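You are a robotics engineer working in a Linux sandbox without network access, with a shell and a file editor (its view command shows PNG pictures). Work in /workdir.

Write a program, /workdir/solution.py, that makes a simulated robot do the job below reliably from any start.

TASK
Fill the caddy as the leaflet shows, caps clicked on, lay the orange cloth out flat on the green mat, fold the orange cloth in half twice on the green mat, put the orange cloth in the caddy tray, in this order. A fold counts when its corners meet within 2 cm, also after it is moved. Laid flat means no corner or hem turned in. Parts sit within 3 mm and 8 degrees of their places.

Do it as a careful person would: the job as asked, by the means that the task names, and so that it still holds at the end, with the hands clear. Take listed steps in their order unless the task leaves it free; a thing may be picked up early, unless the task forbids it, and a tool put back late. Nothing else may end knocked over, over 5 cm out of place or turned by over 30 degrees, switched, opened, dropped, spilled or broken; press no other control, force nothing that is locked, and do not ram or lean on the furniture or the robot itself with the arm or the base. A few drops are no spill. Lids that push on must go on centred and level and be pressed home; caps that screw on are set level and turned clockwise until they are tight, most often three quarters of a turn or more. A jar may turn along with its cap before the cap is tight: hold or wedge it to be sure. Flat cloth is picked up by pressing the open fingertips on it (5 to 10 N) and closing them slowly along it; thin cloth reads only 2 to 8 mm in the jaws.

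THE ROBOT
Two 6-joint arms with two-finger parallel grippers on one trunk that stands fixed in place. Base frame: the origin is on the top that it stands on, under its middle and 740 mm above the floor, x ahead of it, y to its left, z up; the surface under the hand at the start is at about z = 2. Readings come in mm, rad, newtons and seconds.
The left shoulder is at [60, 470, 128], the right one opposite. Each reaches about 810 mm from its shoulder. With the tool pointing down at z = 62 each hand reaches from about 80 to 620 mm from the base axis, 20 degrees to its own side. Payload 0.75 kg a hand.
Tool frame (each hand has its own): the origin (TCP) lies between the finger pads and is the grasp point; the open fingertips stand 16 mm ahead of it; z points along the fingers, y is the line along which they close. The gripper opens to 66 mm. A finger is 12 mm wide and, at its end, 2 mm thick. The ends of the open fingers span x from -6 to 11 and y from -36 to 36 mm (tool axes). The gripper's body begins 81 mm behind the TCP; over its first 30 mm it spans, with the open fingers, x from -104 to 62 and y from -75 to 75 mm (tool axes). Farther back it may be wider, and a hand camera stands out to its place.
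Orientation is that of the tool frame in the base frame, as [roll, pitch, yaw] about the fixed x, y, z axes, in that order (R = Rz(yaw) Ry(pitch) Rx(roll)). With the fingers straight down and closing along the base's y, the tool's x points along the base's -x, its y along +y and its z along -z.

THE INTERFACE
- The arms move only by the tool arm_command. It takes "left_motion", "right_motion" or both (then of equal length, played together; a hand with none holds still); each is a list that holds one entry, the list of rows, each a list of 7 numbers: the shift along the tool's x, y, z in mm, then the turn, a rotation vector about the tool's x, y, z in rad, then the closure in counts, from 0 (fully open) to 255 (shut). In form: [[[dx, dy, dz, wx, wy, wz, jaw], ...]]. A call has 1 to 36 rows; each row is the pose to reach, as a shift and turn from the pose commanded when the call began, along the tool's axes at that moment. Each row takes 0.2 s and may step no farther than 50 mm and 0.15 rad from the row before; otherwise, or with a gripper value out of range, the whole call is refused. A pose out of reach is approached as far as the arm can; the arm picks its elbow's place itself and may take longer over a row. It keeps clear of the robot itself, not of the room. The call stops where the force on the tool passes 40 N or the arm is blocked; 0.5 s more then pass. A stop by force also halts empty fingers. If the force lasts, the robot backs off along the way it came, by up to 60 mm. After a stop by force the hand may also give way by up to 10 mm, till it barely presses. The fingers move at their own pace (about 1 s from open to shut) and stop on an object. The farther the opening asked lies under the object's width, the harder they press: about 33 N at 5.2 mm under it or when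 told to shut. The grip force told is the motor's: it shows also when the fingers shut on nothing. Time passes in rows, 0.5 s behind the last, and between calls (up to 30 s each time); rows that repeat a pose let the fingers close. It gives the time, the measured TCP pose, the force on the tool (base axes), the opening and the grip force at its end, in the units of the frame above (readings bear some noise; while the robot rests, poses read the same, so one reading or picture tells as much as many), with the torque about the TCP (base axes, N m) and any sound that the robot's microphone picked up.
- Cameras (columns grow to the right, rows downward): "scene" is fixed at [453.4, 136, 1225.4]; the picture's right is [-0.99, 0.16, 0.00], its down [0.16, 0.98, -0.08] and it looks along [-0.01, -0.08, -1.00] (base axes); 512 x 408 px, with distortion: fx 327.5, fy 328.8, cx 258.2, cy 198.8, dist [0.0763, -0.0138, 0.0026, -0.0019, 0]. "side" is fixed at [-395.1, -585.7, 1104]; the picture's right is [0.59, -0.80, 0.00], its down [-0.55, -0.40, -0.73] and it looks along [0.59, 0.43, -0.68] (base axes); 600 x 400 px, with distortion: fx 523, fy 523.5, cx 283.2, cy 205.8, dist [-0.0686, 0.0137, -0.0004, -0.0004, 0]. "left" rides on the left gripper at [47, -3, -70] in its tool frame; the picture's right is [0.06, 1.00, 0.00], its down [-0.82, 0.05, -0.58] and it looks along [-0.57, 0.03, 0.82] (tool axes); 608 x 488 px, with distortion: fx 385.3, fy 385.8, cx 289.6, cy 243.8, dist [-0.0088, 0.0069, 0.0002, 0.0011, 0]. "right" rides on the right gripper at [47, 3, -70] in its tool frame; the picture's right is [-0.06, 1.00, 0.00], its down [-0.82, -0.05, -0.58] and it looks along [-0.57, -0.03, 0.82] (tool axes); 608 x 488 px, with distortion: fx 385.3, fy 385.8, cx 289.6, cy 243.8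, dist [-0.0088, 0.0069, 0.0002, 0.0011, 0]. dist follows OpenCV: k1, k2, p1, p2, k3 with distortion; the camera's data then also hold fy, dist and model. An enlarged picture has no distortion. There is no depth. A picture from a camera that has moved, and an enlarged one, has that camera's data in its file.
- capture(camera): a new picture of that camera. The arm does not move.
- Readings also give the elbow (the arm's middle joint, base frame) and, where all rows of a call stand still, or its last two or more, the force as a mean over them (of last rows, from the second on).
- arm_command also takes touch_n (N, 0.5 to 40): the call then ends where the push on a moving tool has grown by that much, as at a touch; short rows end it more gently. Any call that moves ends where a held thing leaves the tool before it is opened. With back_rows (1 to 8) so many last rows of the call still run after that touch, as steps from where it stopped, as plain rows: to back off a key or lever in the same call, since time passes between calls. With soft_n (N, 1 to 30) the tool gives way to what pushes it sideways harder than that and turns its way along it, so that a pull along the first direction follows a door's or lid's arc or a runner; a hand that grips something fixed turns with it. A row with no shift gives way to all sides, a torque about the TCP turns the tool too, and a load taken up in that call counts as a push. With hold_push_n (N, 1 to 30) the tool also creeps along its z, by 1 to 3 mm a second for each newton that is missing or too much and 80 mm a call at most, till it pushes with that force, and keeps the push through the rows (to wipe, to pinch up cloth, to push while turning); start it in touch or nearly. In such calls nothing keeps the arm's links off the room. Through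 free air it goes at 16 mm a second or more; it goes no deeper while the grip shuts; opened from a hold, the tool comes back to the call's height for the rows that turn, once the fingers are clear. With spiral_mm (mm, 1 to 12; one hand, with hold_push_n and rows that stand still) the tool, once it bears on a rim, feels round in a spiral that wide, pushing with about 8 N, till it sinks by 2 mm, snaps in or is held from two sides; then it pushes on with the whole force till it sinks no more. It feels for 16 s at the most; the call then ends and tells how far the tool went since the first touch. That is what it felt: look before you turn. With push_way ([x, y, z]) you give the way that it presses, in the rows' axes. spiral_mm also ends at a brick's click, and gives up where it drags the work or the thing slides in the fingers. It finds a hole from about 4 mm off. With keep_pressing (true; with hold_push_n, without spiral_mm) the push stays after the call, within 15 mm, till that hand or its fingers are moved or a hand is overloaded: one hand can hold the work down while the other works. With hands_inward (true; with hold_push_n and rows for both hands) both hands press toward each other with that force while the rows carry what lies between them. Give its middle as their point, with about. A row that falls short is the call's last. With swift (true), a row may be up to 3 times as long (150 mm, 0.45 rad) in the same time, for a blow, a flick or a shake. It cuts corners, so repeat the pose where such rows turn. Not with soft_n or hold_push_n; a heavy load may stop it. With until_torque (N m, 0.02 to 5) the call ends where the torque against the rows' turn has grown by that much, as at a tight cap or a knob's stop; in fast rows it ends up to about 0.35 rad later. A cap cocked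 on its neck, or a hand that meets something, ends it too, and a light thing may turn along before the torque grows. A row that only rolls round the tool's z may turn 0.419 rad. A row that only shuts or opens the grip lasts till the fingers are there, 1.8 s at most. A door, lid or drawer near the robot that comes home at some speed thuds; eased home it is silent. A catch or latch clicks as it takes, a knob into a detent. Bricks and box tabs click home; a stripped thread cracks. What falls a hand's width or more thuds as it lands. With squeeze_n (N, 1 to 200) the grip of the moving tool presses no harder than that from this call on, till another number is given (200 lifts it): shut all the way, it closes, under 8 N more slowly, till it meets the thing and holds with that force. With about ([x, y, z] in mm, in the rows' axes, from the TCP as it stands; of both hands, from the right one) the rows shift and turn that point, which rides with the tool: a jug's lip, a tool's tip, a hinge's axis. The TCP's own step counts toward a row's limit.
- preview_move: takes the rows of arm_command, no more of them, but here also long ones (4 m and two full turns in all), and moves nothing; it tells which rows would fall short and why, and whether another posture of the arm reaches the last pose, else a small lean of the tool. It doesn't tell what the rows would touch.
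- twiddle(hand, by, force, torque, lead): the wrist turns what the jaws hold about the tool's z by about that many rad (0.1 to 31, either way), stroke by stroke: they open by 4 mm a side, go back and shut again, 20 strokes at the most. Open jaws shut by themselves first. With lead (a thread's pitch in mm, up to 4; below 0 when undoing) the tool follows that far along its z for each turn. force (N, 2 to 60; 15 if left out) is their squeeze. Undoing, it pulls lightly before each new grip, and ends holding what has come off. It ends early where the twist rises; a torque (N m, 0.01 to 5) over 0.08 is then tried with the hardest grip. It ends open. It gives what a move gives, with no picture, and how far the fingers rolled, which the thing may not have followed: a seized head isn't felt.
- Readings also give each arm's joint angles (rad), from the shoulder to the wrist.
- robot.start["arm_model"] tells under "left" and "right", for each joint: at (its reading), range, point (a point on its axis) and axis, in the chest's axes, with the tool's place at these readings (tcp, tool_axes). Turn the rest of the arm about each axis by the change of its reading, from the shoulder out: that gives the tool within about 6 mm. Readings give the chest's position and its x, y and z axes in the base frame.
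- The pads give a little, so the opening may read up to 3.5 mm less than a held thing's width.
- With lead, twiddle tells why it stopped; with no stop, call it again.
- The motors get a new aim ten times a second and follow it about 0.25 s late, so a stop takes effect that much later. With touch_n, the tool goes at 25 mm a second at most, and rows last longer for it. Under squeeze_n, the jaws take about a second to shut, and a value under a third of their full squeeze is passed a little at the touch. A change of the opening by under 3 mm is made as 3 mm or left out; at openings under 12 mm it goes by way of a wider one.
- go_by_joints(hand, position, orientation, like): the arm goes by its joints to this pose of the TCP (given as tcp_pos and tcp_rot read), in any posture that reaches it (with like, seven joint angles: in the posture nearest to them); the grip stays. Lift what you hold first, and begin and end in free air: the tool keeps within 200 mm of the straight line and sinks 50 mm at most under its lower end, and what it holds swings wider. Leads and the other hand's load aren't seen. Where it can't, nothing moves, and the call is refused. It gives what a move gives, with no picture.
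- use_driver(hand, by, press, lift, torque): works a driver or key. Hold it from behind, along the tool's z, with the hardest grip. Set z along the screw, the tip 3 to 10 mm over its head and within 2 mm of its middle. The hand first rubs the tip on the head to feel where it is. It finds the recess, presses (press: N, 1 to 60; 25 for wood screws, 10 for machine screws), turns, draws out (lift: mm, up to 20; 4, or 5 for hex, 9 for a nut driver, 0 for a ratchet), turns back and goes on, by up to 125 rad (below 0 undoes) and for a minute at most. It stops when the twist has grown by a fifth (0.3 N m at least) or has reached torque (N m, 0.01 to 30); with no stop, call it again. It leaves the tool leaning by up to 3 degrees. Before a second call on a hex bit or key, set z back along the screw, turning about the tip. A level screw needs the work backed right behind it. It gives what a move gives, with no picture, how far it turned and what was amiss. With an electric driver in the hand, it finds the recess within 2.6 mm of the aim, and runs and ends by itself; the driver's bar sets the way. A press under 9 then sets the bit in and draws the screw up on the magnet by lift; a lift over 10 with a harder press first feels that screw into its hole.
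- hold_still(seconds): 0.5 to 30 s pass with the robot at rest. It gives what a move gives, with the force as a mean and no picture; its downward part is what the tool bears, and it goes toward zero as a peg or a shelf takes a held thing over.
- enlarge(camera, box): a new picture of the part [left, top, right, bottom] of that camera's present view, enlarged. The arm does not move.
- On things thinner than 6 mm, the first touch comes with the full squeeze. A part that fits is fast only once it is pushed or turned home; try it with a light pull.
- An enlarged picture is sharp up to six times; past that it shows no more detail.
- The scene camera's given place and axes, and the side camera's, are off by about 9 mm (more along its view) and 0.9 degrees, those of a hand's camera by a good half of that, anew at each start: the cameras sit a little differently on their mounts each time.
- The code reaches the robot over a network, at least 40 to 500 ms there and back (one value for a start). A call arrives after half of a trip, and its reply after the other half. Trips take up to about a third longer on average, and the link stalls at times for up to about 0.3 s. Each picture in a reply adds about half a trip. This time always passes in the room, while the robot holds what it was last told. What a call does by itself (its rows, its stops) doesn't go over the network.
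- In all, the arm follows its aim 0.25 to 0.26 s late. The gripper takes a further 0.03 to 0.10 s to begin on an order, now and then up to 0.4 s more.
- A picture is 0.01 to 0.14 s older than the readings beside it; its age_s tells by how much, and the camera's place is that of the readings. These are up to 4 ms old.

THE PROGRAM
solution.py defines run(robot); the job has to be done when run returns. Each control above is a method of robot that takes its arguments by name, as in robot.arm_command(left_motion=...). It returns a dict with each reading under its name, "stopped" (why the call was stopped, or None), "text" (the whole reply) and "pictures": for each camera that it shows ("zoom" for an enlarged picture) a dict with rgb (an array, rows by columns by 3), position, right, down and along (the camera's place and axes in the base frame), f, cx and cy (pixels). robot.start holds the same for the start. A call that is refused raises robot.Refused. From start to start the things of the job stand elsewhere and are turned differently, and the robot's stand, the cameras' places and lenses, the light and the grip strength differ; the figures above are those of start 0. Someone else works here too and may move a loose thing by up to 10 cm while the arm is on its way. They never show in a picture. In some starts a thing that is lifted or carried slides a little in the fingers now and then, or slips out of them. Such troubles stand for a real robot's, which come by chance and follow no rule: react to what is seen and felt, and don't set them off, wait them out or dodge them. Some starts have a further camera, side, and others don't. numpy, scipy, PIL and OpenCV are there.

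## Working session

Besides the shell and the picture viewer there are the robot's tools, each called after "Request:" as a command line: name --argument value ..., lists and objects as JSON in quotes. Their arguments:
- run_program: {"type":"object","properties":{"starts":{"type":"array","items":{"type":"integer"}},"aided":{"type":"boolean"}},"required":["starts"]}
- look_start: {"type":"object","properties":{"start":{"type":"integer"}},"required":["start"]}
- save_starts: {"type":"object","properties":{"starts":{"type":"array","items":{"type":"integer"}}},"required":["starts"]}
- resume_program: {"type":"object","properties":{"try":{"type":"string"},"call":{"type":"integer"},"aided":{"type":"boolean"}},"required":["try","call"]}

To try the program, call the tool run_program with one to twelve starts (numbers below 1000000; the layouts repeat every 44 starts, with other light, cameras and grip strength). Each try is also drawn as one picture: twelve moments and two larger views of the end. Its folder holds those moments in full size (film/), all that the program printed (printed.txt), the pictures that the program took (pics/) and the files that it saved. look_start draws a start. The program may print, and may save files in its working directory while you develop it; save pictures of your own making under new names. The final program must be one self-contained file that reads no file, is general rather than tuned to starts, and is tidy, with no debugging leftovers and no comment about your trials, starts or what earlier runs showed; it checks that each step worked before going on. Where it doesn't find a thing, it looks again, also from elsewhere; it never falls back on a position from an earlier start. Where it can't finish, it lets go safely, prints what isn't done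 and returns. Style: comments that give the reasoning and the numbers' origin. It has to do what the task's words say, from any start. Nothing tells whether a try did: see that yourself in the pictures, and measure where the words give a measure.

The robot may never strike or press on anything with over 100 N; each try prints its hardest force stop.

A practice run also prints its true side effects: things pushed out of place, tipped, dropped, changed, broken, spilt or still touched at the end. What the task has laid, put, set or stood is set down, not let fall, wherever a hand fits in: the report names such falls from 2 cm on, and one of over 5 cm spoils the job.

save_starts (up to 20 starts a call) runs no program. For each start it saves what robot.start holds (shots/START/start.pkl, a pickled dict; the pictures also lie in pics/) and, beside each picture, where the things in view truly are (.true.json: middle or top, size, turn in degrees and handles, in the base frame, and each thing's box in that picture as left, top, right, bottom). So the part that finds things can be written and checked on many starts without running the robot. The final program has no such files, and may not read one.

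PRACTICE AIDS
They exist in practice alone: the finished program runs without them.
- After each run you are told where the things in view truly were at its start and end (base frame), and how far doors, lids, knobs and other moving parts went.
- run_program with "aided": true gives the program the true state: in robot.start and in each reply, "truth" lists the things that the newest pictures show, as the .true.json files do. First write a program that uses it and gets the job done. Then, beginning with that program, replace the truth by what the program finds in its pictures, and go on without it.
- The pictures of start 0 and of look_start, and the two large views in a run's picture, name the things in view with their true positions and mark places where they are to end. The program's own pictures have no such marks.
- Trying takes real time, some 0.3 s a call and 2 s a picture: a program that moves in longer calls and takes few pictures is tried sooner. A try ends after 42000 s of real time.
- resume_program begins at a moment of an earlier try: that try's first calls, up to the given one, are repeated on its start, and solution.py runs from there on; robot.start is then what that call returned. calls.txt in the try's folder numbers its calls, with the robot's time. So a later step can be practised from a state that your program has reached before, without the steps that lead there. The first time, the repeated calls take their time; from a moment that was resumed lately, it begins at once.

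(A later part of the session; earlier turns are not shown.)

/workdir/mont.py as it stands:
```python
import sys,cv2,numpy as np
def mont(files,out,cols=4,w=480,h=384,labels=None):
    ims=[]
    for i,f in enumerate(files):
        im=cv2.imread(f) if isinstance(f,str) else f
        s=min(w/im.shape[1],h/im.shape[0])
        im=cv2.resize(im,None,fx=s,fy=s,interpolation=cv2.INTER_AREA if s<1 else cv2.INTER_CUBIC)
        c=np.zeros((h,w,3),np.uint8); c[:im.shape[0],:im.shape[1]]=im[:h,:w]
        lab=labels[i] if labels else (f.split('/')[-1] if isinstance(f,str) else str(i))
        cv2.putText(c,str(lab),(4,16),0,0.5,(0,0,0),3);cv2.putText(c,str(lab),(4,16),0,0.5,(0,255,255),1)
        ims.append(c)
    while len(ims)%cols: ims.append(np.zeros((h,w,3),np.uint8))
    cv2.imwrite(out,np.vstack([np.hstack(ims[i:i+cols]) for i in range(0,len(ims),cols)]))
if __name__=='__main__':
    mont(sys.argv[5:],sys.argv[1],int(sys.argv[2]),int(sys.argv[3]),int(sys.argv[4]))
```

Request:
run_program --starts '[0,1,3,7]' --aided true

```text
start 0: the program ran to its end; ended at 51 s after 53 calls; force stops 0; side effects: none; picture: runs/005_start0/film.png
truly, at the start (base frame, mm): screen spray middle [521.0, 206.0, 45.0], turned 75.0 degrees; putty pot middle [591.0, 72.0, 22.0], turned -143.0 degrees; red dust brush middle [535.0, 291.0, 39.0], turned -65.0 degrees; yellow swab tube middle [617.0, 315.0, 35.0], turned 80.0 degrees; teal spray cap middle [651.0, 364.0, 13.0], turned 139.0 degrees; purple pot cap middle [592.0, 159.0, 5.0], turned -45.0 degrees; black tube cap middle [646.0, 234.0, 7.0], turned 14.0 degrees; orange cloth middle [360.0, -372.0, 21.0], its own corners [[334.0, -402.0, 1.0], [409.0, -458.0, 1.0], [375.0, -459.0, 14.0],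 [321.0, -250.0, 1.0]], 24% lying open; green mat top [374.0, -40.0, 2.0], turned -90.0 degrees; caddy tray top [306.0, 280.0, 4.0], turned -90.0 degrees; test charger middle [345.0, 795.0, 19.0], turned -90.0 degrees; yellow mended phone middle [467.0, 755.0, 77.0], turned -90.0 degrees; green mended phone middle [467.0, 675.0, 77.0], turned -90.0 degrees; blue mended phone middle [467.0, 835.0, 77.0], turned -90.0 degrees; charging lead plug middle [282.0, 602.0, 4.0], turned 0.0 degrees; charging lead plug middle [324.0, 602.0, 4.0], turned 0.0 degrees
truly, at the end (base frame, mm): screen spray middle [521.0, 206.0, 45.0], turned 75.0 degrees; putty pot middle [591.0, 72.0, 22.0], turned -143.0 degrees; red dust brush middle [535.0, 291.0, 39.0], turned -65.0 degrees; yellow swab tube middle [617.0, 315.0, 35.0], turned 80.0 degrees; teal spray cap middle [651.0, 364.0, 13.0], turned 139.0 degrees; purple pot cap middle [592.0, 159.0, 5.0], turned -45.0 degrees; black tube cap middle [646.0, 234.0, 7.0], turned 14.0 degrees; orange cloth middle [360.0, -372.0, 21.0], its own corners [[334.0, -402.0, 1.0], [409.0, -458.0, 1.0], [375.0, -459.0, 14.0], [321.0, -250.0, 1.0]], 24% lying open; green mat top [374.0, -40.0, 2.0], turned -90.0 degrees; caddy tray top [306.0, 280.0, 4.0], turned -90.0 degrees; care caddy middle [337.0, 280.0, 12.0], turned -90.0 degrees; white charging lead middle [381.0, 494.0, 2.0]; white charging lead middle [303.0, 494.0, 2.0]; white charging lead middle [225.0, 494.0, 2.0]; black mended phone middle [467.0, 595.0, 77.0], turned -90.0 degrees; charging lead plug middle [402.0, 602.0, 4.0], turned 0.0 degrees
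[381.9 280.2 192.6] p-cmd=[-3.1  0.2 -7.4] rot=[ 0.72  1.09 -0.03] F=[-5.8, 2.4, -1.9] w=65.9 g=0.0 stop=None
37 (-1, 0, 0) t=36.6 wall=114 p=[382.1 280.2 192.6] p-cmd=[-1.9  0.2 -7.4] rot=[ 0.72  1.09 -0.03] F=[-3.8, 2.0, -1.8] w=65.9 g=0.1 stop=None
38 (-1, 0, 0) t=37.5 wall=117 p=[382.2 280.1 192.7] p-cmd=[-0.8  0.1 -7.3] rot=[ 0.72  1.09 -0.03] F=[1.1, 0.0, 0.4] w=65.9 g=0.0 stop=None
39 (-1, 0, 0) t=38.4 wall=119 p=[382.1 280.2 192.7] p-cmd=[ 0.1  0.2 -7.3] rot=[ 0.72  1.09 -0.03] F=[2.9, -2.3, 0.9] w=65.9 g=0.1 stop=None
40 (-1, 0, 0) t=39.3 wall=121 p=[382.1 280.2 192.6] p-cmd=[ 1.1  0.2 -7.4] rot=[ 0.72  1.09 -0.03] F=[3.6, -1.6, 1.3] w=65.9 g=0.1 stop=None
41 (-1, 0, 0) t=40.1 wall=123 p=[381.2 280.5 191.9] p-cmd=[ 1.2  0.5 -8.1] rot=[0.78 1.2  0.02] F=[4.3, -3.0, 1.5] w=65.9 g=0.0 stop=None
42 (0, 2, 0) t=41.0 wall=125 p=[380.6 280.9 190.5] p-cmd=[ 0.6 -1.1 -9.5] rot=[0.89 1.43 0.02] F=[5.2, -4.7, 1.6] w=65.9 g=0.1 stop=None
43 (0, 2, 0) t=41.9 wall=128 p=[379.6 282.3 189.8] p-cmd=[ -0.4  -1.7 -10.2] rot=[ 0.89  1.49 -0.05] F=[4.8, -4.7, 1.1] w=65.9 g=0.0 stop=None
44 (0, 2, 0) t=42.8 wall=131 p=[379.3 283.6 190.4] p-cmd=[-0.7 -2.4 -9.6] rot=[ 0.89  1.49 -0.05] F=[5.6, -4.4, 1.6] w=65.9 g=0.0 stop=None
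45 (0, -2, 0) t=43.7 wall=133 p=[379.3 283.6 190.3] p-cmd=[-0.7 -0.4 -9.7] rot=[ 0.89  1.37 -0.04] F=[3.3, -2.7, 0.9] w=65.9 g=0.0 stop=None
46 (0, -2, 0) t=44.6 wall=135 p=[379.1 283.7 190.4] p-cmd=[-0.9  1.7 -9.6] rot=[ 0.89  1.49 -0.05] F=[1.3, 0.1, -0.7] w=65.9 g=0.1 stop=None
47 (0, -2, 0) t=45.4 wall=137 p=[378.7 282.6 190.7] p-cmd=[-1.3  2.6 -9.3] rot=[ 0.89  1.49 -0.05] F=[-2.6, 1.6, -2.1] w=65.9 g=0.0 stop=None
48 (0, 0, 2) t=46.3 wall=140 p=[378.5 282.6 191.8] p-cmd=[ -1.5   2.6 -10.2] rot=[1.01 1.49 0.08] F=[-1.4, 1.8, -3.3] w=65.9 g=0.0 stop=None
49 (0, 0, 2) t=47.2 wall=142 p=[378.5 282.6 193.3] p-cmd=[ -1.5   2.6 -10.7] rot=[1.01 1.61 0.08] F=[-2.4, 1.6, -2.5] w=65.9 g=0.1 stop=None
50 (0, 0, 2) t=48.1 wall=144 p=[378.4 282.5 195.1] p-cmd=[ -1.6   2.5 -10.9] rot=[1.01 1.61 0.08] F=[-2.5, 2.6, -3.3] w=65.9 g=0.2 stop=None
51 (0, 0, -2) t=49.0 wall=146 p=[378.7 282.3 195.3] p-cmd=[-1.3  2.3 -8.7] rot=[1.01 1.49 0.08] F=[-1.6, 1.4, -1.8] w=65.9 g=0.2 stop=None
52 (0, 0, -2) t=49.8 wall=149 p=[380.1 281.5 195.2] p-cmd=[ 0.1  1.5 -6.8] rot=[ 0.78  1.2  -0.03] F=[1.1, -0.6, 0.1] w=65.9 g=0.1 stop=None
53 (0, 0, -2) t=50.7 wall=151 p=[381.2 280.8 195.3] p-cmd=[ 1.2  0.8 -4.7] rot=[ 0.61  0.92 -0.04] F=[2.3, -2.1, 1.1] w=65.9 g=0.0 stop=None

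start 1: the program ran to its end; ended at 45 s after 53 calls; force stops 0; side effects: none; picture: runs/005_start1/film.png
truly, at the start (base frame, mm): screen spray middle [573.0, 208.0, 45.0], turned 158.0 degrees; putty pot middle [521.0, 387.0, 22.0], turned 178.0 degrees; red dust brush middle [519.0, 222.0, 39.0], turned -114.0 degrees; yellow swab tube middle [658.0, 302.0, 35.0], turned -37.0 degrees; teal spray cap middle [674.0, 208.0, 13.0], turned -160.0 degrees; purple pot cap middle [593.0, 134.0, 5.0], turned -78.0 degrees; black tube cap middle [538.0, 263.0, 7.0], turned -82.0 degrees; orange cloth middle [294.0, -382.0, 20.0], its own corners [[275.0, -410.0, 1.0], [361.0, -463.0, 1.0], [296.0, -453.0, 14.0], [293.0, -292.0, 1.0]], 20% lying open; green mat top [374.0, -40.0, 2.0], turned -90.0 degrees; caddy tray top [306.0, 280.0, 4.0], turned -90.0 degrees; test charger middle [345.0, 795.0, 19.0], turned -90.0 degrees; yellow mended phone middle [467.0, 755.0, 77.0], turned -90.0 degrees; green mended phone middle [467.0, 675.0, 77.0], turned -90.0 degrees; blue mended phone middle [467.0, 835.0, 77.0], turned -90.0 degrees; charging lead plug middle [324.0, 602.0, 4.0], turned 0.0 degrees; charging lead plug middle [282.0, 602.0, 4.0], turned 0.0 degrees
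truly, at the end (base frame, mm): screen spray middle [573.0, 208.0, 45.0], turned 158.0 degrees; putty pot middle [521.0, 387.0, 22.0], turned 178.0 degrees; red dust brush middle [519.0, 222.0, 39.0], turned -114.0 degrees; yellow swab tube middle [658.0, 302.0, 35.0], turned -37.0 degrees; teal spray cap middle [674.0, 208.0, 13.0], turned -160.0 degrees; purple pot cap middle [593.0, 134.0, 5.0], turned -78.0 degrees; black tube cap middle [538.0, 263.0, 7.0], turned -82.0 degrees; orange cloth middle [294.0, -382.0, 20.0], its own corners [[275.0, -410.0, 1.0], [361.0, -463.0, 1.0], [296.0, -453.0, 14.0], [293.0, -292.0, 1.0]], 20% lying open; green mat top [374.0, -40.0, 2.0], turned -90.0 degrees; caddy tray top [306.0, 280.0, 4.0], turned -90.0 degrees; care caddy middle [337.0, 280.0, 12.0], turned -90.0 degrees; white charging lead middle [381.0, 494.0, 2.0]; white charging lead middle [303.0, 494.0, 2.0]; white charging lead middle [225.0, 494.0, 2.0]; black mended phone middle [467.0, 595.0, 77.0], turned -90.0 degrees; caddy leaflet middle [646.0, -285.0, 133.0], turned -90.0 degrees
cmd=[-5.  -1.2 -6.3] rot=[ 0.49  1.03 -0.1 ] F=[-5.3, 2.2, -2.9] w=66.0 g=0.0 stop=None
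37 (-1, 0, 0) t=32.2 wall=100 p=[380.1 278.9 193.8] p-cmd=[-3.9 -1.1 -6.2] rot=[ 0.49  1.03 -0.1 ] F=[-3.7, 1.6, -1.7] w=66.0 g=0.0 stop=None
38 (-1, 0, 0) t=33.0 wall=102 p=[380.2 278.9 193.8] p-cmd=[-2.8 -1.1 -6.2] rot=[ 0.49  1.03 -0.1 ] F=[-3.9, 0.8, -0.9] w=66.0 g=0.2 stop=None
39 (-1, 0, 0) t=33.8 wall=104 p=[380.2 278.9 193.6] p-cmd=[-1.8 -1.1 -6.4] rot=[ 0.38  0.92 -0.09] F=[1.0, -1.8, 1.0] w=66.0 g=0.0 stop=None
40 (-1, 0, 0) t=34.6 wall=106 p=[380.3 279.  193.5] p-cmd=[-0.7 -1.  -6.5] rot=[ 0.38  0.92 -0.09] F=[2.2, -1.7, 2.1] w=66.0 g=0.1 stop=None
41 (-1, 0, 0) t=35.4 wall=108 p=[380.1 279.2 193.3] p-cmd=[ 0.1 -0.8 -6.7] rot=[ 0.49  1.03 -0.1 ] F=[3.8, -3.0, 1.4] w=66.0 g=0.1 stop=None
42 (0, 2, 0) t=36.1 wall=110 p=[379.4 279.7 192. ] p-cmd=[-0.6 -2.3 -8. ] rot=[ 0.61  1.09 -0.1 ] F=[4.5, -3.9, 1.8] w=66.0 g=0.1 stop=None
43 (0, 2, 0) t=36.9 wall=112 p=[379.7 281.4 190.8] p-cmd=[-0.3 -2.6 -9.2] rot=[ 0.61  1.32 -0.21] F=[4.8, -3.7, 1.2] w=66.0 g=0.1 stop=None
44 (0, 2, 0) t=37.7 wall=114 p=[379.4 282.8 189.8] p-cmd=[ -0.6  -3.2 -10.2] rot=[ 0.67  1.37 -0.21] F=[5.9, -3.9, 1.5] w=66.0 g=0.1 stop=None
45 (0, -2, 0) t=38.5 wall=116 p=[379.4 282.9 189.8] p-cmd=[ -0.6  -1.1 -10.2] rot=[ 0.67  1.37 -0.21] F=[5.6, -4.2, 2.0] w=66.0 g=0.1 stop=None
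46 (0, -2, 0) t=39.3 wall=118 p=[379.3 282.9 189.9] p-cmd=[ -0.7   0.9 -10.1] rot=[ 0.67  1.37 -0.21] F=[1.0, -0.2, -0.6] w=66.0 g=0.1 stop=None
47 (0, -2, 0) t=40.0 wall=120 p=[379.3 282.9 190. ] p-cmd=[ -0.7   2.9 -10. ] rot=[ 0.67  1.37 -0.1 ] F=[-1.3, 0.7, -1.8] w=66.0 g=0.1 stop=None
48 (0, 0, 2) t=40.8 wall=122 p=[378.5 283.2 190.9] p-cmd=[ -1.5   3.2 -11.1] rot=[ 0.78  1.6  -0.04] F=[-0.9, 2.3, -3.0] w=66.0 g=0.1 stop=None
49 (0, 0, 2) t=41.6 wall=125 p=[378.7 283.1 192.5] p-cmd=[ -1.3   3.1 -11.5] rot=[ 0.78  1.6  -0.04] F=[-1.6, 1.3, -2.3] w=66.0 g=0.0 stop=None
50 (0, 0, 2) t=42.4 wall=127 p=[379.1 282.9 195. ] p-cmd=[ -0.9   2.9 -11. ] rot=[0.84 1.49 0.02] F=[-1.7, 1.9, -2.6] w=66.0 g=0.1 stop=None
51 (0, 0, -2) t=43.1 wall=129 p=[379.5 282.6 195.1] p-cmd=[-0.5  2.6 -8.9] rot=[ 0.72  1.37 -0.04] F=[2.2, 0.2, 0.1] w=66.0 g=0.0 stop=None
52 (0, 0, -2) t=43.9 wall=131 p=[380.5 281.7 195. ] p-cmd=[ 0.5  1.7 -7. ] rot=[ 0.49  1.09 -0.04] F=[1.8, -0.6, 1.2] w=66.0 g=0.0 stop=None
53 (0, 0, -2) t=44.7 wall=133 p=[381.  281.4 194. ] p-cmd=[ 1.   1.4 -6. ] rot=[0.38 0.92 0.03] F=[2.5, -1.5, 1.4] w=66.0 g=0.0 stop=None

start 3: the program ran to its end; ended at 58 s after 53 calls; force stops 0; side effects: none; picture: runs/005_start3/film.png
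truly, at the start (base frame, mm): screen spray middle [657.0, 239.0, 45.0], turned -93.0 degrees; putty pot middle [585.0, 358.0, 22.0], turned 84.0 degrees; red dust brush middle [504.0, 371.0, 39.0], turned -60.0 degrees; yellow swab tube middle [523.0, 313.0, 35.0], turned -42.0 degrees; teal spray cap middle [686.0, 397.0, 13.0], turned -120.0 degrees; purple pot cap middle [633.0, 92.0, 5.0], turned -174.0 degrees; black tube cap middle [713.0, 249.0, 7.0], turned 69.0 degrees; orange cloth middle [344.0, -389.0, 18.0], its own corners [[312.0, -400.0, 1.0], [357.0, -495.0, 4.0], [304.0, -448.0, 12.0], [396.0, -293.0, 1.0]], 24% lying open; green mat top [374.0, -40.0, 2.0], turned -90.0 degrees; caddy tray top [306.0, 280.0, 4.0], turned -90.0 degrees; test charger middle [345.0, 795.0, 19.0], turned -90.0 degrees; yellow mended phone middle [467.0, 755.0, 77.0], turned -90.0 degrees; blue mended phone middle [467.0, 835.0, 77.0], turned -90.0 degrees; green mended phone middle [467.0, 675.0, 77.0], turned -90.0 degrees; charging lead plug middle [282.0, 602.0, 4.0], turned 0.0 degrees; charging lead plug middle [324.0, 602.0, 4.0], turned 0.0 degrees
truly, at the end (base frame, mm): screen spray middle [657.0, 239.0, 45.0], turned -93.0 degrees; putty pot middle [585.0, 358.0, 22.0], turned 84.0 degrees; red dust brush middle [504.0, 371.0, 39.0], turned -60.0 degrees; yellow swab tube middle [523.0, 313.0, 35.0], turned -42.0 degrees; teal spray cap middle [686.0, 397.0, 13.0], turned -120.0 degrees; purple pot cap middle [633.0, 92.0, 5.0], turned -174.0 degrees; black tube cap middle [713.0, 249.0, 7.0], turned 69.0 degrees; orange cloth middle [344.0, -389.0, 18.0], its own corners [[312.0, -400.0, 1.0], [357.0, -495.0, 4.0], [304.0, -448.0, 12.0], [396.0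, -293.0, 1.0]], 24% lying open; green mat top [374.0, -40.0, 2.0], turned -90.0 degrees; caddy tray top [306.0, 280.0, 4.0], turned -90.0 degrees; care caddy middle [337.0, 280.0, 12.0], turned -90.0 degrees; white charging lead middle [381.0, 494.0, 2.0]; white charging lead middle [303.0, 494.0, 2.0]; white charging lead middle [225.0, 494.0, 2.0]; black mended phone middle [467.0, 595.0, 77.0], turned -90.0 degrees; charging lead plug middle [360.0, 602.0, 4.0], turned 0.0 degrees
.1 280.2 192.6] p-cmd=[-4.9  0.2 -7.4] rot=[ 0.55  1.09 -0.1 ] F=[-6.2, 2.4, -3.0] w=65.9 g=0.1 stop=None
37 (-1, 0, 0) t=41.5 wall=123 p=[380.4 280.  192.9] p-cmd=[-3.6  0.  -7.1] rot=[ 0.49  1.03 -0.1 ] F=[-6.4, 2.2, -2.3] w=65.9 g=0.0 stop=None
38 (-1, 0, 0) t=42.5 wall=126 p=[380.5 280.1 193. ] p-cmd=[-2.5  0.1 -7. ] rot=[ 0.49  1.03 -0.1 ] F=[-2.8, 1.0, -0.2] w=65.9 g=0.1 stop=None
39 (-1, 0, 0) t=43.6 wall=129 p=[380.6 280.1 193. ] p-cmd=[-1.4  0.1 -7. ] rot=[ 0.49  1.03 -0.1 ] F=[0.2, 0.1, 0.4] w=65.9 g=0.0 stop=None
40 (-1, 0, 0) t=44.6 wall=131 p=[380.6 280.1 193. ] p-cmd=[-0.4  0.1 -7. ] rot=[ 0.49  1.03 -0.1 ] F=[2.7, -2.1, 1.0] w=65.9 g=0.1 stop=None
41 (-1, 0, 0) t=45.5 wall=133 p=[380.7 280.1 192.9] p-cmd=[ 0.7  0.1 -7.1] rot=[ 0.49  1.03 -0.1 ] F=[3.9, -2.4, 2.4] w=65.9 g=0.0 stop=None
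42 (0, 2, 0) t=46.6 wall=136 p=[379.8 280.5 191.3] p-cmd=[-0.2 -1.5 -8.7] rot=[ 0.61  1.2  -0.1 ] F=[6.6, -3.6, 2.6] w=65.9 g=0.1 stop=None
43 (0, 2, 0) t=47.6 wall=139 p=[379.8 281.5 190.9] p-cmd=[-0.2 -2.5 -9.1] rot=[ 0.61  1.2  -0.1 ] F=[6.4, -4.0, 2.7] w=65.9 g=0.0 stop=None
44 (0, 2, 0) t=48.6 wall=141 p=[379.3 283.7 190.9] p-cmd=[-0.7 -2.3 -9.1] rot=[ 0.72  1.32 -0.1 ] F=[6.5, -4.9, 2.4] w=65.9 g=0.1 stop=None
45 (0, -2, 0) t=49.5 wall=143 p=[379.3 283.8 190.9] p-cmd=[-0.7 -0.2 -9.1] rot=[ 0.72  1.32 -0.1 ] F=[2.6, -0.5, -0.6] w=65.9 g=0.0 stop=None
46 (0, -2, 0) t=50.6 wall=146 p=[379.2 283.9 191. ] p-cmd=[-0.8  1.9 -9. ] rot=[ 0.72  1.32 -0.1 ] F=[0.4, -0.1, -2.1] w=65.9 g=0.1 stop=None
47 (0, -2, 0) t=51.6 wall=148 p=[378.7 282.9 191.2] p-cmd=[-1.3  2.9 -8.8] rot=[0.72 1.32 0.02] F=[-0.7, 0.8, -1.1] w=65.9 g=0.1 stop=None
48 (0, 0, 2) t=52.6 wall=151 p=[378.3 282.8 191.4] p-cmd=[ -1.7   2.8 -10.6] rot=[0.84 1.43 0.02] F=[-3.1, 3.1, -2.4] w=65.9 g=0.0 stop=None
49 (0, 0, 2) t=53.6 wall=153 p=[378.2 282.8 193.1] p-cmd=[ -1.8   2.8 -10.9] rot=[0.84 1.43 0.02] F=[-3.9, 3.5, -2.9] w=65.9 g=0.1 stop=None
50 (0, 0, 2) t=54.6 wall=156 p=[378.6 282.7 195.3] p-cmd=[ -1.4   2.7 -10.7] rot=[0.84 1.43 0.02] F=[-3.7, 2.1, -3.2] w=65.9 g=0.0 stop=None
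51 (0, 0, -2) t=55.6 wall=159 p=[378.7 282.6 195.5] p-cmd=[-1.3  2.6 -8.5] rot=[0.72 1.43 0.02] F=[-0.1, -0.3, -0.2] w=65.9 g=0.0 stop=None
52 (0, 0, -2) t=56.6 wall=161 p=[380.  281.7 195.7] p-cmd=[ 0.   1.7 -6.3] rot=[ 0.49  1.03 -0.03] F=[1.2, -0.4, 1.5] w=65.9 g=0.0 stop=None
53 (0, 0, -2) t=57.6 wall=164 p=[381.2 281.1 195.1] p-cmd=[ 1.2  1.1 -4.9] rot=[ 0.32  0.57 -0.04] F=[2.9, -0.7, 2.4] w=65.9 g=0.1 stop=None

start 7: the program ran to its end; ended at 48 s after 53 calls; force stops 0; side effects: none; picture: runs/005_start7/film.png
truly, at the start (base frame, mm): screen spray middle [516.0, 224.0, 45.0], turned 170.0 degrees; putty pot middle [618.0, 28.0, 22.0], turned -177.0 degrees; red dust brush middle [602.0, 236.0, 39.0], turned -61.0 degrees; yellow swab tube middle [598.0, 448.0, 35.0], turned 93.0 degrees; teal spray cap middle [697.0, 256.0, 13.0], turned -52.0 degrees; purple pot cap middle [524.0, 317.0, 5.0], turned 71.0 degrees; black tube cap middle [540.0, 388.0, 7.0], turned -141.0 degrees; orange cloth middle [391.0, -390.0, 26.0], its own corners [[351.0, -417.0, 1.0], [417.0, -475.0, 16.0], [384.0, -468.0, 29.0], [425.0, -294.0, 3.0]], 18% lying open; green mat top [374.0, -40.0, 2.0], turned -90.0 degrees; caddy tray top [306.0, 280.0, 4.0], turned -90.0 degrees; test charger middle [345.0, 795.0, 19.0], turned -90.0 degrees; yellow mended phone middle [467.0, 755.0, 77.0], turned -90.0 degrees; green mended phone middle [467.0, 675.0, 77.0], turned -90.0 degrees; blue mended phone middle [467.0, 835.0, 77.0], turned -90.0 degrees; charging lead plug middle [282.0, 602.0, 4.0], turned 0.0 degrees; charging lead plug middle [324.0, 602.0, 4.0], turned 0.0 degrees
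truly, at the end (base frame, mm): screen spray middle [516.0, 224.0, 45.0], turned 170.0 degrees; putty pot middle [618.0, 28.0, 22.0], turned -177.0 degrees; red dust brush middle [602.0, 236.0, 39.0], turned -61.0 degrees; yellow swab tube middle [598.0, 448.0, 35.0], turned 93.0 degrees; teal spray cap middle [697.0, 256.0, 13.0], turned -52.0 degrees; purple pot cap middle [524.0, 317.0, 5.0], turned 71.0 degrees; black tube cap middle [540.0, 388.0, 7.0], turned -141.0 degrees; orange cloth middle [391.0, -390.0, 26.0], its own corners [[351.0, -417.0, 1.0], [417.0, -475.0, 16.0], [384.0, -468.0, 29.0], [425.0, -294.0, 3.0]], 18% lying open; green mat top [374.0, -40.0, 2.0], turned -90.0 degrees; caddy tray top [306.0, 280.0, 4.0], turned -90.0 degrees; care caddy middle [337.0, 280.0, 12.0], turned -90.0 degrees; white charging lead middle [381.0, 494.0, 2.0]; white charging lead middle [303.0, 494.0, 2.0]; white charging lead middle [225.0, 494.0, 2.0]; black mended phone middle [467.0, 595.0, 77.0], turned -90.0 degrees; charging lead plug middle [402.0, 602.0, 4.0], turned 0.0 degrees
[380.9 280.  193.5] p-cmd=[-4.1  0.  -6.5] rot=[ 0.61  0.97 -0.03] F=[-5.2, 1.6, -1.6] w=65.9 g=0.1 stop=None
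37 (-1, 0, 0) t=35.0 wall=105 p=[381.4 279.7 193.8] p-cmd=[-2.6 -0.3 -6.2] rot=[ 0.49  0.92 -0.03] F=[-3.4, 1.2, -1.6] w=65.9 g=0.1 stop=None
38 (-1, 0, 0) t=35.8 wall=108 p=[381.7 279.6 193.9] p-cmd=[-1.3 -0.4 -6.1] rot=[ 0.49  0.92 -0.03] F=[0.0, -0.3, 1.2] w=65.9 g=0.1 stop=None
39 (-1, 0, 0) t=36.6 wall=110 p=[381.8 279.5 193.8] p-cmd=[-0.2 -0.5 -6.2] rot=[ 0.49  0.8  -0.04] F=[1.2, -0.4, 1.3] w=65.9 g=0.1 stop=None
40 (-1, 0, 0) t=37.4 wall=112 p=[381.6 279.6 193.3] p-cmd=[ 0.6 -0.4 -6.7] rot=[ 0.49  0.92 -0.04] F=[4.2, -2.4, 2.3] w=65.9 g=0.0 stop=None
41 (-1, 0, 0) t=38.3 wall=114 p=[380.8 280.  192.2] p-cmd=[ 0.8  0.  -7.8] rot=[ 0.61  1.09 -0.04] F=[4.9, -3.9, 1.3] w=65.9 g=0.0 stop=None
42 (0, 2, 0) t=39.1 wall=116 p=[380.4 280.4 191.4] p-cmd=[ 0.4 -1.6 -8.6] rot=[ 0.72  1.2  -0.04] F=[4.0, -3.0, 1.5] w=65.9 g=0.0 stop=None
43 (0, 2, 0) t=39.9 wall=118 p=[379.5 281.1 190.1] p-cmd=[-0.5 -2.9 -9.9] rot=[ 0.78  1.32 -0.03] F=[5.7, -5.1, 0.9] w=65.9 g=0.0 stop=None
44 (0, 2, 0) t=40.8 wall=120 p=[378.6 282.9 190.1] p-cmd=[-1.4 -3.1 -9.9] rot=[ 0.78  1.43 -0.03] F=[4.7, -3.9, 1.0] w=65.9 g=0.1 stop=None
45 (0, -2, 0) t=41.6 wall=122 p=[378.8 283.4 190.2] p-cmd=[-1.2 -0.6 -9.8] rot=[ 0.78  1.32 -0.1 ] F=[4.1, -2.7, 0.6] w=65.9 g=0.2 stop=None
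46 (0, -2, 0) t=42.4 wall=125 p=[378.7 283.4 190.3] p-cmd=[-1.3  1.4 -9.7] rot=[ 0.78  1.32 -0.1 ] F=[1.8, -0.6, 0.4] w=65.9 g=0.1 stop=None
47 (0, -2, 0) t=43.2 wall=126 p=[378.7 283.3 190.4] p-cmd=[-1.3  3.3 -9.6] rot=[ 0.78  1.32 -0.03] F=[0.2, 0.8, -1.3] w=65.9 g=0.0 stop=None
48 (0, 0, 2) t=44.1 wall=128 p=[378.  283.8 191.1] p-cmd=[ -2.    3.8 -10.9] rot=[0.89 1.49 0.02] F=[-1.0, 2.0, -1.5] w=65.9 g=0.0 stop=None
49 (0, 0, 2) t=44.9 wall=130 p=[378.5 283.3 192.8] p-cmd=[ -1.5   3.3 -11.2] rot=[0.78 1.38 0.02] F=[-1.8, 1.2, -3.1] w=65.9 g=0.1 stop=None
50 (0, 0, 2) t=45.7 wall=132 p=[379.  282.6 196.1] p-cmd=[-1.   2.6 -9.9] rot=[0.66 1.32 0.08] F=[-1.7, 2.4, -2.2] w=65.9 g=0.1 stop=None
51 (0, 0, -2) t=46.5 wall=134 p=[379.8 282.  196.2] p-cmd=[-0.2  2.  -7.8] rot=[ 0.61  1.09 -0.03] F=[1.3, 1.1, 0.8] w=65.9 g=0.1 stop=None
52 (0, 0, -2) t=47.4 wall=137 p=[380.5 281.6 196.3] p-cmd=[ 0.5  1.6 -5.7] rot=[ 0.49  0.92 -0.04] F=[0.9, 0.3, 1.1] w=65.9 g=0.2 stop=None
53 (0, 0, -2) t=48.3 wall=139 p=[380.5 281.5 194.1] p-cmd=[ 0.5  1.5 -5.9] rot=[ 0.49  0.8  -0.04] F=[2.5, -0.6, 2.4] w=65.9 g=0.1 stop=None
```

```bash
cd /workdir; ls runs; cat runs/*start7/printed.txt
```

```text
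004_start10
005_start0
005_start1
005_start3
005_start7
<class 'list'> [{'name': 'screen spray', 'centre': [516.0, 224.0, 45.0], 'size': [30.0, 30.0, 90.0], 'yaw': 170.0, 'tilt': 0, 'foot_top_z': [0.0, 90.0]}, {'name': 'putty pot', 'centre': [618.0, 28.0, 22.0], 'size': [38.0, 38.0, 43.0], 'yaw': -177.0, 'tilt': 0, 'foot_top_z': [0.0, 43.0]}, {'name': 'red dust brush', 'centre': [602.0, 236.0, 39.0], 'size': [15.0, 15.0, 78.0], 'yaw': -61.0, 'tilt': 0, 'foot_top_z': [0.0, 78.0]}, {'name': 'yellow swab tube', 'centre': [598.0, 448.0, 35.0], 'size': [18.0, 18.0, 70.0], 'yaw': 93.0, 'tilt': 0, 'foot_top_z': [0.0, 70.0]}, {'name': 'teal spray cap', 'centre': [697.0, 
1 j t=2.0 wall=5 p=[332.4 420.9 254.8] p-cmd=[ 2.4  0.9 -5.2] rot=[ 0.21  1.09 -0.21] F=[5.2, 0.3, 2.4] w=65.9 g=0.2 stop=None
time_s: 2.0
left_tcp_pos: [332.4, 420.9, 254.8]
left_tcp_rot: [3.138, -0.019, 3.138]
left_wrist_force: [5.2, 0.3, 2.4]
left_torque: [0.02, -0.14, -0.11]
left_width: 65.9
left_finger_force: 0.2
left_joint angles: [0.178, -0.257, 0.0, 1.756, 0.0, 1.662, 0.175]
left_elbow: [41.9, 473.0, 433.0]
right_tcp_pos: [333.3, -112.2, 253.3]
right_tcp_rot: [-3.123, -0.017, -3.133]
right_wrist_force: [-2.5, -4.0, -1.6]
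right_torque: [-0.01, -0.08, -0.04]
right_width: 65.9
right_finger_force: 0.1
right_joint angles: [0.916, 0.367, 0.0, 0.981, 0.002, 1.82, 0.909]
right_elbow: [159.0, -341.0, 386.8]
chest position: [0.2, -0.0, 127.9]
chest axes: [[1.0, 0.0, 0.0], [0.0, 1.0, 0.0], [0.0, 0.0, 1.0]]
2  t=2.8 wall=7 p=[327.9 402.2 254.6] p-cmd=[-2.1  2.2 -5.4] rot=[ 0.32  1.2  -0.21] F=[-2.5, 1.6, -2.6] w=65.9 g=0.1 stop=None
4  t=4.5 wall=12 p=[376.7 282.1 192.9] p-cmd=[-3.3  2.1 -7.1] rot=[ 0.78  1.37 -0.33] F=[-4.6, 2.8, -2.7] w=65.9 g=0.1 stop=None
6  t=6.1 wall=17 p=[378.4 281.6 193.1] p-cmd=[-1.6  1.6 -6.9] rot=[0.77 1.14 0.65] F=[-3.4, 1.7, -1.6] w=65.9 g=0.0 stop=None
8  t=7.4 wall=22 p=[433.3 280.2 142.3] p-cmd=[-6.7  0.2 -7.7] rot=[ 0.74  1.29 -0.15] F=[-5.2, 3.0, -2.0] w=65.9 g=0.1 stop=None
10  t=9.6 wall=28 p=[436.2 280.5 142.3] p-cmd=[-3.8  0.5 -7.7] rot=[ 0.66  1.14 -0.55] F=[-5.2, 2.9, -1.0] w=65.9 g=0.1 stop=None
12  t=13.5 wall=37 p=[437.2 279.9 142.8] p-cmd=[-2.8 -0.1 -7.2] rot=[0.5  1.05 0.43] F=[-1.5, 1.5, -0.2] w=65.9 g=0.0 stop=None
14  t=15.9 wall=45 p=[442.1 283.  158. ] p-cmd=[  2.1   3.  -12. ] rot=[ 0.72  1.88 -0.28] F=[5.9, -2.0, 0.5] w=65.9 g=0.1 stop=None
16  t=17.6 wall=50 p=[440.3 281.1 158.8] p-cmd=[  0.3   1.1 -11.2] rot=[0.63 1.61 0.34] F=[4.9, -3.1, 0.8] w=65.9 g=0.0 stop=None
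18  t=19.6 wall=56 p=[518.6 205.  158.5] p-cmd=[ -1.4   5.  -11.5] rot=[0.52 1.09 0.65] F=[-8.3, 5.3, -3.1] w=65.9 g=0.2 stop=None
20  t=21.6 wall=62 p=[500.8 398.7 155.3] p-cmd=[  0.8  -1.3 -14.7] rot=[0.39 1.85 0.08] F=[9.3, -2.3, 1.3] w=65.9 g=0.0 stop=None
22  t=23.6 wall=69 p=[575.4 203.3 158.4] p-cmd=[ -4.6   3.3 -11.6] rot=[0.66 1.98 0.39] F=[-6.9, 3.5, -0.4] w=65.9 g=0.2 stop=None
24  t=24.8 wall=73 p=[616.7 125.8 153.8] p-cmd=[ -3.3   5.8 -16.2] rot=[0.94 2.18 0.36] F=[-7.9, 4.3, 0.3] w=65.9 g=0.1 stop=None
26  t=26.8 wall=81 p=[380.5 101.  180. ] p-cmd=[  0.5   1.  -20. ] rot=[ 1.87  1.28 -0.34] F=[-0.7, 0.6, -2.5] w=65.9 g=0.0 stop=None
28  t=28.5 wall=86 p=[299.7 247.  192.8] p-cmd=[-0.3 -3.  -7.2] rot=[ 0.79  0.91 -0.79] F=[4.1, -2.8, 1.3] w=65.9 g=0.0 stop=None
30  t=29.7 wall=91 p=[376.  279.5 194.4] p-cmd=[-4.  -0.5 -5.6] rot=[0.49 0.8  0.09] F=[-4.2, 2.5, -3.1] w=65.9 g=0.1 stop=None
32 (1, 0, 0) t=30.8 wall=95 p=[377.8 278.7 194.9] p-cmd=[-3.2 -1.3 -5.1] rot=[ 0.49  0.86 -0.03] F=[-5.7, 2.6, -1.3] w=65.9 g=0.1 stop=None
33 (1, 0, 0) t=31.6 wall=97 p=[378.6 279.2 194.3] p-cmd=[-3.4 -0.8 -5.7] rot=[ 0.61  0.86 -0.03] F=[-5.4, 2.7, -2.1] w=65.9 g=0.1 stop=None
34 (1, 0, 0) t=32.5 wall=99 p=[379.5 279.4 194. ] p-cmd=[-3.5 -0.6 -6. ] rot=[ 0.61  0.97 -0.03] F=[-5.8, 2.2, -2.1] w=65.9 g=0.0 stop=None
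35 (1, 0, 0) t=33.3 wall=101 p=[380.2 279.8 194.3] p-cmd=[-3.8 -0.2 -5.7] rot=[ 0.49  0.92 -0.03] F=[-4.9, 2.0, -1.6] w=65.9 g=0.1 stop=None
36 (1, 0, 0) t=34.1 wall=103 p=[380.9 280.  193.5] p-cmd=[-4.1  0.  -6.5] rot=[ 0.61  0.97 -0.03] F=[-5.2, 1.6, -1.6] w=65.9 g=0.1 stop=None
37 (-1, 0, 0) t=35.0 wall=105 p=[381.4 279.7 193.8] p-cmd=[-2.6 -0.3 -6.2] rot=[ 0.49  0.92 -0.03] F=[-3.4, 1.2, -1.6] w=65.9 g=0.1 stop=None
38 (-1, 0, 0) t=35.8 wall=108 p=[381.7 279.6 193.9] p-cmd=[-1.3 -0.4 -6.1] rot=[ 0.49  0.92 -0.03] F=[0.0, -0.3, 1.2] w=65.9 g=0.1 stop=None
39 (-1, 0, 0) t=36.6 wall=110 p=[381.8 279.5 193.8] p-cmd=[-0.2 -0.5 -6.2] rot=[ 0.49  0.8  -0.04] F=[1.2, -0.4, 1.3] w=65.9 g=0.1 stop=None
40 (-1, 0, 0) t=37.4 wall=112 p=[381.6 279.6 193.3] p-cmd=[ 0.6 -0.4 -6.7] rot=[ 0.49  0.92 -0.04] F=[4.2, -2.4, 2.3] w=65.9 g=0.0 stop=None
41 (-1, 0, 0) t=38.3 wall=114 p=[380.8 280.  192.2] p-cmd=[ 0.8  0.  -7.8] rot=[ 0.61  1.09 -0.04] F=[4.9, -3.9, 1.3] w=65.9 g=0.0 stop=None
42 (0, 2, 0) t=39.1 wall=116 p=[380.4 280.4 191.4] p-cmd=[ 0.4 -1.6 -8.6] rot=[ 0.72  1.2  -0.04] F=[4.0, -3.0, 1.5] w=65.9 g=0.0 stop=None
43 (0, 2, 0) t=39.9 wall=118 p=[379.5 281.1 190.1] p-cmd=[-0.5 -2.9 -9.9] rot=[ 0.78  1.32 -0.03] F=[5.7, -5.1, 0.9] w=65.9 g=0.0 stop=None
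44 (0, 2, 0) t=40.8 wall=120 p=[378.6 282.9 190.1] p-cmd=[-1.4 -3.1 -9.9] rot=[ 0.78  1.43 -0.03] F=[4.7, -3.9, 1.0] w=65.9 g=0.1 stop=None
45 (0, -2, 0) t=41.6 wall=122 p=[378.8 283.4 190.2] p-cmd=[-1.2 -0.6 -9.8] rot=[ 0.78  1.32 -0.1 ] F=[4.1, -2.7, 0.6] w=65.9 g=0.2 stop=None
46 (0, -2, 0) t=42.4 wall=125 p=[378.7 283.4 190.3] p-cmd=[-1.3  1.4 -9.7] rot=[ 0.78  1.32 -0.1 ] F=[1.8, -0.6, 0.4] w=65.9 g=0.1 stop=None
47 (0, -2, 0) t=43.2 wall=126 p=[378.7 283.3 190.4] p-cmd=[-1.3  3.3 -9.6] rot=[ 0.78  1.32 -0.03] F=[0.2, 0.8, -1.3] w=65.9 g=0.0 stop=None
48 (0, 0, 2) t=44.1 wall=128 p=[378.  283.8 191.1] p-cmd=[ -2.    3.8 -10.9] rot=[0.89 1.49 0.02] F=[-1.0, 2.0, -1.5] w=65.9 g=0.0 stop=None
49 (0, 0, 2) t=44.9 wall=130 p=[378.5 283.3 192.8] p-cmd=[ -1.5   3.3 -11.2] rot=[0.78 1.38 0.02] F=[-1.8, 1.2, -3.1] w=65.9 g=0.1 stop=None
50 (0, 0, 2) t=45.7 wall=132 p=[379.  282.6 196.1] p-cmd=[-1.   2.6 -9.9] rot=[0.66 1.32 0.08] F=[-1.7, 2.4, -2.2] w=65.9 g=0.1 stop=None
51 (0, 0, -2) t=46.5 wall=134 p=[379.8 282.  196.2] p-cmd=[-0.2  2.  -7.8] rot=[ 0.61  1.09 -0.03] F=[1.3, 1.1, 0.8] w=65.9 g=0.1 stop=None
52 (0, 0, -2) t=47.4 wall=137 p=[380.5 281.6 196.3] p-cmd=[ 0.5  1.6 -5.7] rot=[ 0.49  0.92 -0.04] F=[0.9, 0.3, 1.1] w=65.9 g=0.2 stop=None
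53 (0, 0, -2) t=48.3 wall=139 p=[380.5 281.5 194.1] p-cmd=[ 0.5  1.5 -5.9] rot=[ 0.49  0.8  -0.04] F=[2.5, -0.6, 2.4] w=65.9 g=0.1 stop=None
```

```bash
cd /workdir; ls runs/005_start7 runs/005_start7/pics | tr '\n' ' '; python3 mont.py v/a.png 4 480 386 runs/005_start7/pics/0{03,05,07,09,11,13,15,17,19,23,27,29}_left.png; python3 - <<'E'
import pickle
st,log=pickle.load(open('/workdir/runs/005_start7/log.pkl','rb'))
for t in log[4]['truth']: print(t)
E
```

```text
runs/005_start7: calls.txt film film.png log.pkl pics printed.txt solution.py  runs/005_start7/pics: 000_left.json 000_left.png 000_right.json 000_right.png 000_scene.json 000_scene.png 000_side.json 000_side.png 003_left.json 003_left.png 005_left.json 005_left.png 008_left.json 008_left.png 010_left.json 010_left.png 012_left.json 012_left.png 015_left.json 015_left.png 017_left.json 017_left.png 019_left.json 019_left.png 022_left.json 022_left.png 024_left.json 024_left.png 026_left.json 026_left.png 029_left.json 029_left.png 031_left.json 031_left.png 033_left.json 033_left.png 035_left.json 035_left.png {'name': 'screen spray', 'centre': [516.0, 224.0, 45.0], 'size': [30.0, 30.0, 90.0], 'yaw': 170.0, 'tilt': 0, 'foot_top_z': [0.0, 90.0]}
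{'name': 'putty pot', 'centre': [618.0, 28.0, 22.0], 'size': [38.0, 38.0, 43.0], 'yaw': -177.0, 'tilt': 0, 'foot_top_z': [0.0, 43.0]}
{'name': 'red dust brush', 'centre': [602.0, 236.0, 39.0], 'size': [15.0, 15.0, 78.0], 'yaw': -61.0, 'tilt': 0, 'foot_top_z': [0.0, 78.0]}
{'name': 'yellow swab tube', 'centre': [598.0, 448.0, 35.0], 'size': [18.0, 18.0, 70.0], 'yaw': 93.0, 'tilt': 0, 'foot_top_z': [0.0, 70.0]}
{'name': 'teal spray cap', 'centre': [697.0, 256.0, 13.0], 'size': [25.0, 25.0, 25.0], 'yaw': -52.0, 'tilt': 0, 'foot_top_z': [0.0, 25.0]}
{'name': 'purple pot cap', 'centre': [524.0, 317.0, 5.0], 'size': [38.0, 38.0, 10.0], 'yaw': 71.0, 'tilt': 0, 'foot_top_z': [0.0, 10.0]}
{'name': 'black tube cap', 'centre': [540.0, 388.0, 7.0], 'size': [19.0, 19.0, 14.0], 'yaw': -141.0, 'tilt': 0, 'foot_top_z': [0.0, 14.0]}
{'name': 'orange cloth', 'centre': [391.0, -390.0, 26.0], 'corners': [[371.0, -304.0, 45.0], [372.0, -463.0, 12.0], [428.0, -468.0, 12.0], [425.0, -294.0, 3.0]], 'top_z': 62.0, 'own_corners': [[351.0, -417.0, 1.0], [417.0, -475.0, 16.0], [384.0, -468.0, 29.0], [425.0, -294.0, 3.0]], 'lies_open': 0.18}
{'name': 'green mat', 'top': [374.0, -40.0, 2.0], 'size': [416.0, 346.0], 'yaw': -90.0}
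{'name': 'caddy tray', 'top': [306.0, 280.0, 4.0], 'size': [192.0, 192.0], 'yaw': -90.0}
{'name': 'care caddy', 'centre': [337.0, 280.0, 12.0], 'size': [200.0, 262.0, 24.0], 'yaw': -90.0, 'tilt': 0, 'foot_top_z': [0.0, 24.0]}
{'name': 'white charging lead', 'centre': [381.0, 494.0, 2.0], 'corners': [[360.0, 585.0, 4.0], [364.0, 418.0, 2.0], [397.0, 418.0, 2.0], [402.0, 585.0, 4.0]], 'top_z': 4.0}
{'name': 'white charging lead', 'centre': [303.0, 494.0, 2.0], 'corners': [[282.0, 585.0, 4.0], [286.0, 418.0, 2.0], [319.0, 418.0, 2.0], [324.0, 585.0, 4.0]], 'top_z': 4.0}
{'name': 'white charging lead', 'centre': [225.0, 494.0, 2.0], 'corners': [[204.0, 585.0, 4.0], [208.0, 418.0, 2.0], [241.0, 418.0, 2.0], [246.0, 585.0, 4.0]], 'top_z': 4.0}
{'name': 'black mended phone', 'centre': [467.0, 595.0, 77.0], 'size': [66.0, 9.0, 138.0], 'yaw': -90.0, 'tilt': 0, 'foot_top_z': [8.0, 146.0]}
{'name': 'charging lead plug', 'centre': [360.0, 602.0, 4.0], 'size': [13.0, 8.0, 38.0], 'yaw': 0.0, 'tilt': 90, 'foot_top_z': [0.0, 8.0]}[ WARN:0@0.081] global loadsave.cpp:275 findDecoder imread_('runs/005_start7/pics/007_left.png'): can't open/read file: check file path/integrity
Traceback (most recent call last):
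  File "/workdir/mont.py", line 15, in <module>
    mont(sys.argv[5:],sys.argv[1],int(sys.argv[2]),int(sys.argv[3]),int(sys.argv[4]))
    ~~~~^^^^^^^^^^^^^^^^^^^^^^^^^^^^^^^^^^^^^^^^^^^^^^^^^^^^^^^^^^^^^^^^^^^^^^^^^^^^^
  File "/workdir/mont.py", line 6, in mont
    s=min(w/im.shape[1],h/im.shape[0])
            ^^^^^^^^
AttributeError: 'NoneType' object has no attribute 'shape'
```

View /workdir/v/a.png

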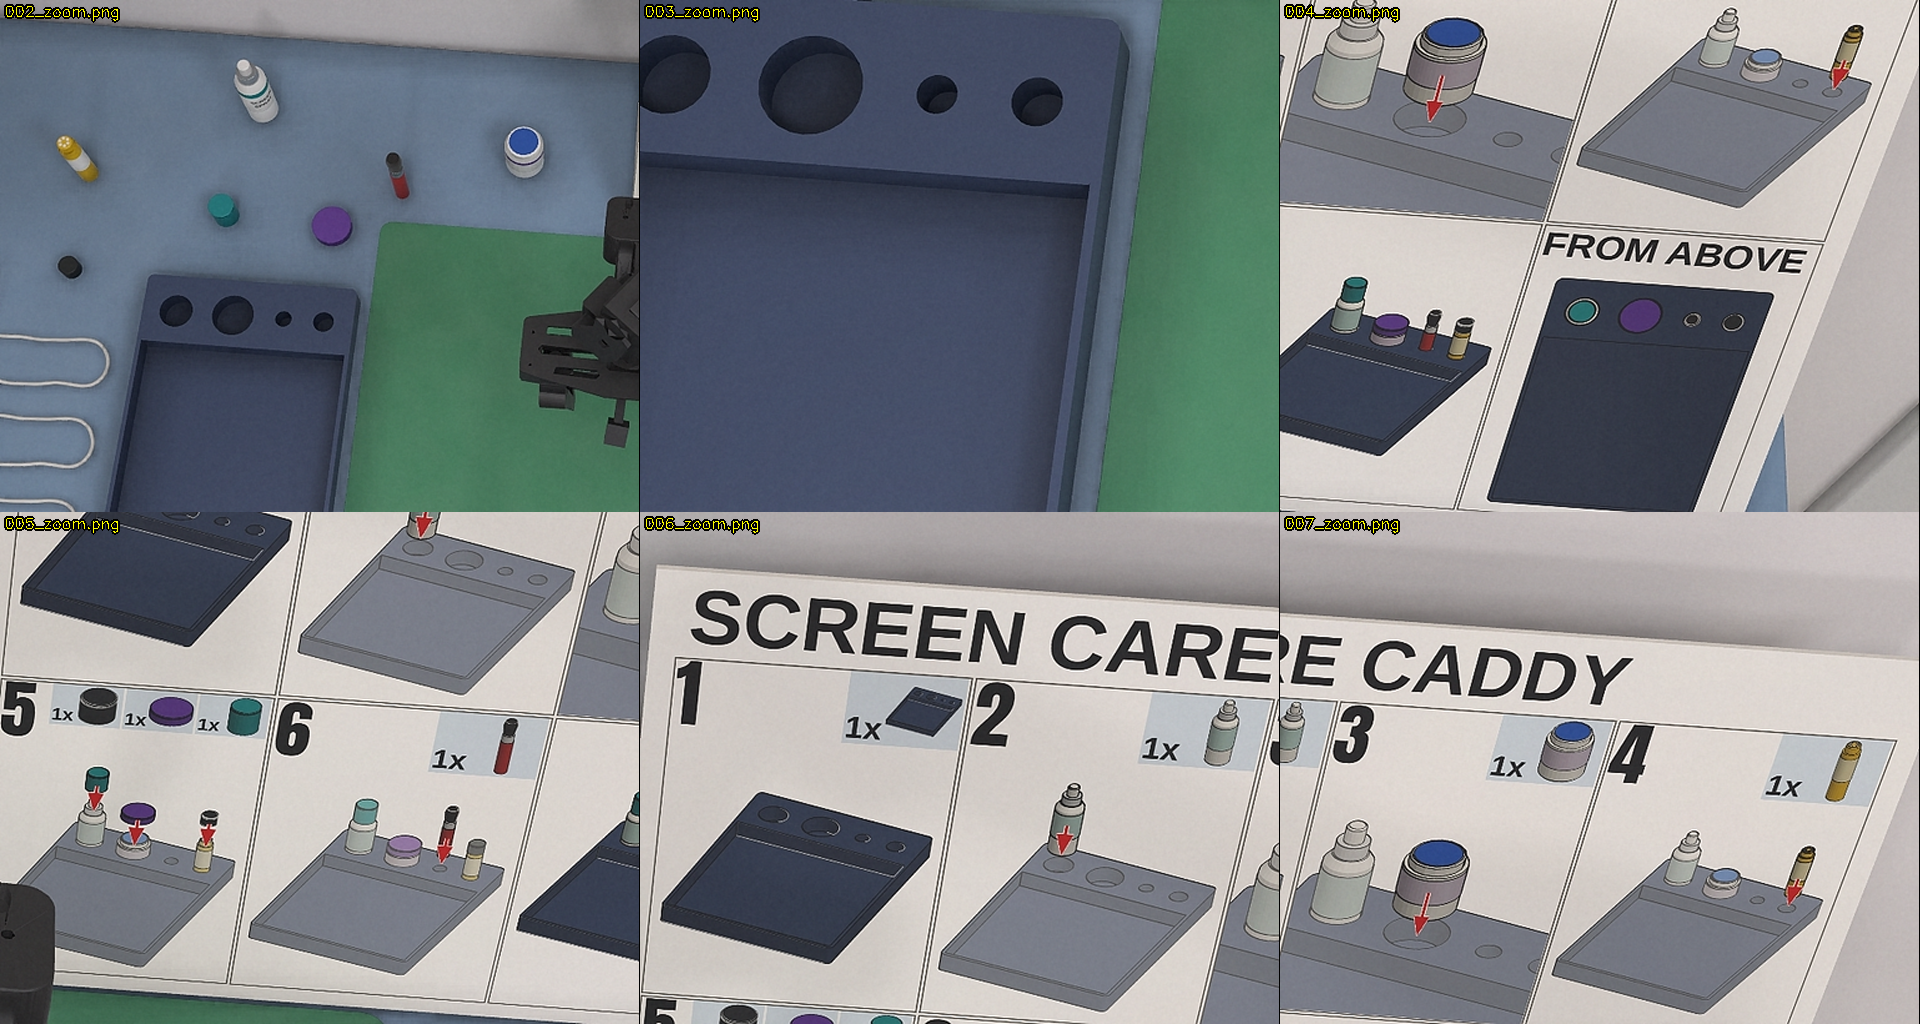

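```bash
cd /workdir; python3 mont.py v/a.png 4 480 386 runs/005_start7/pics/0{03,05,08,10,12,15,17,19,22,26,31,33}_left.png
```

```text
(no output)
```

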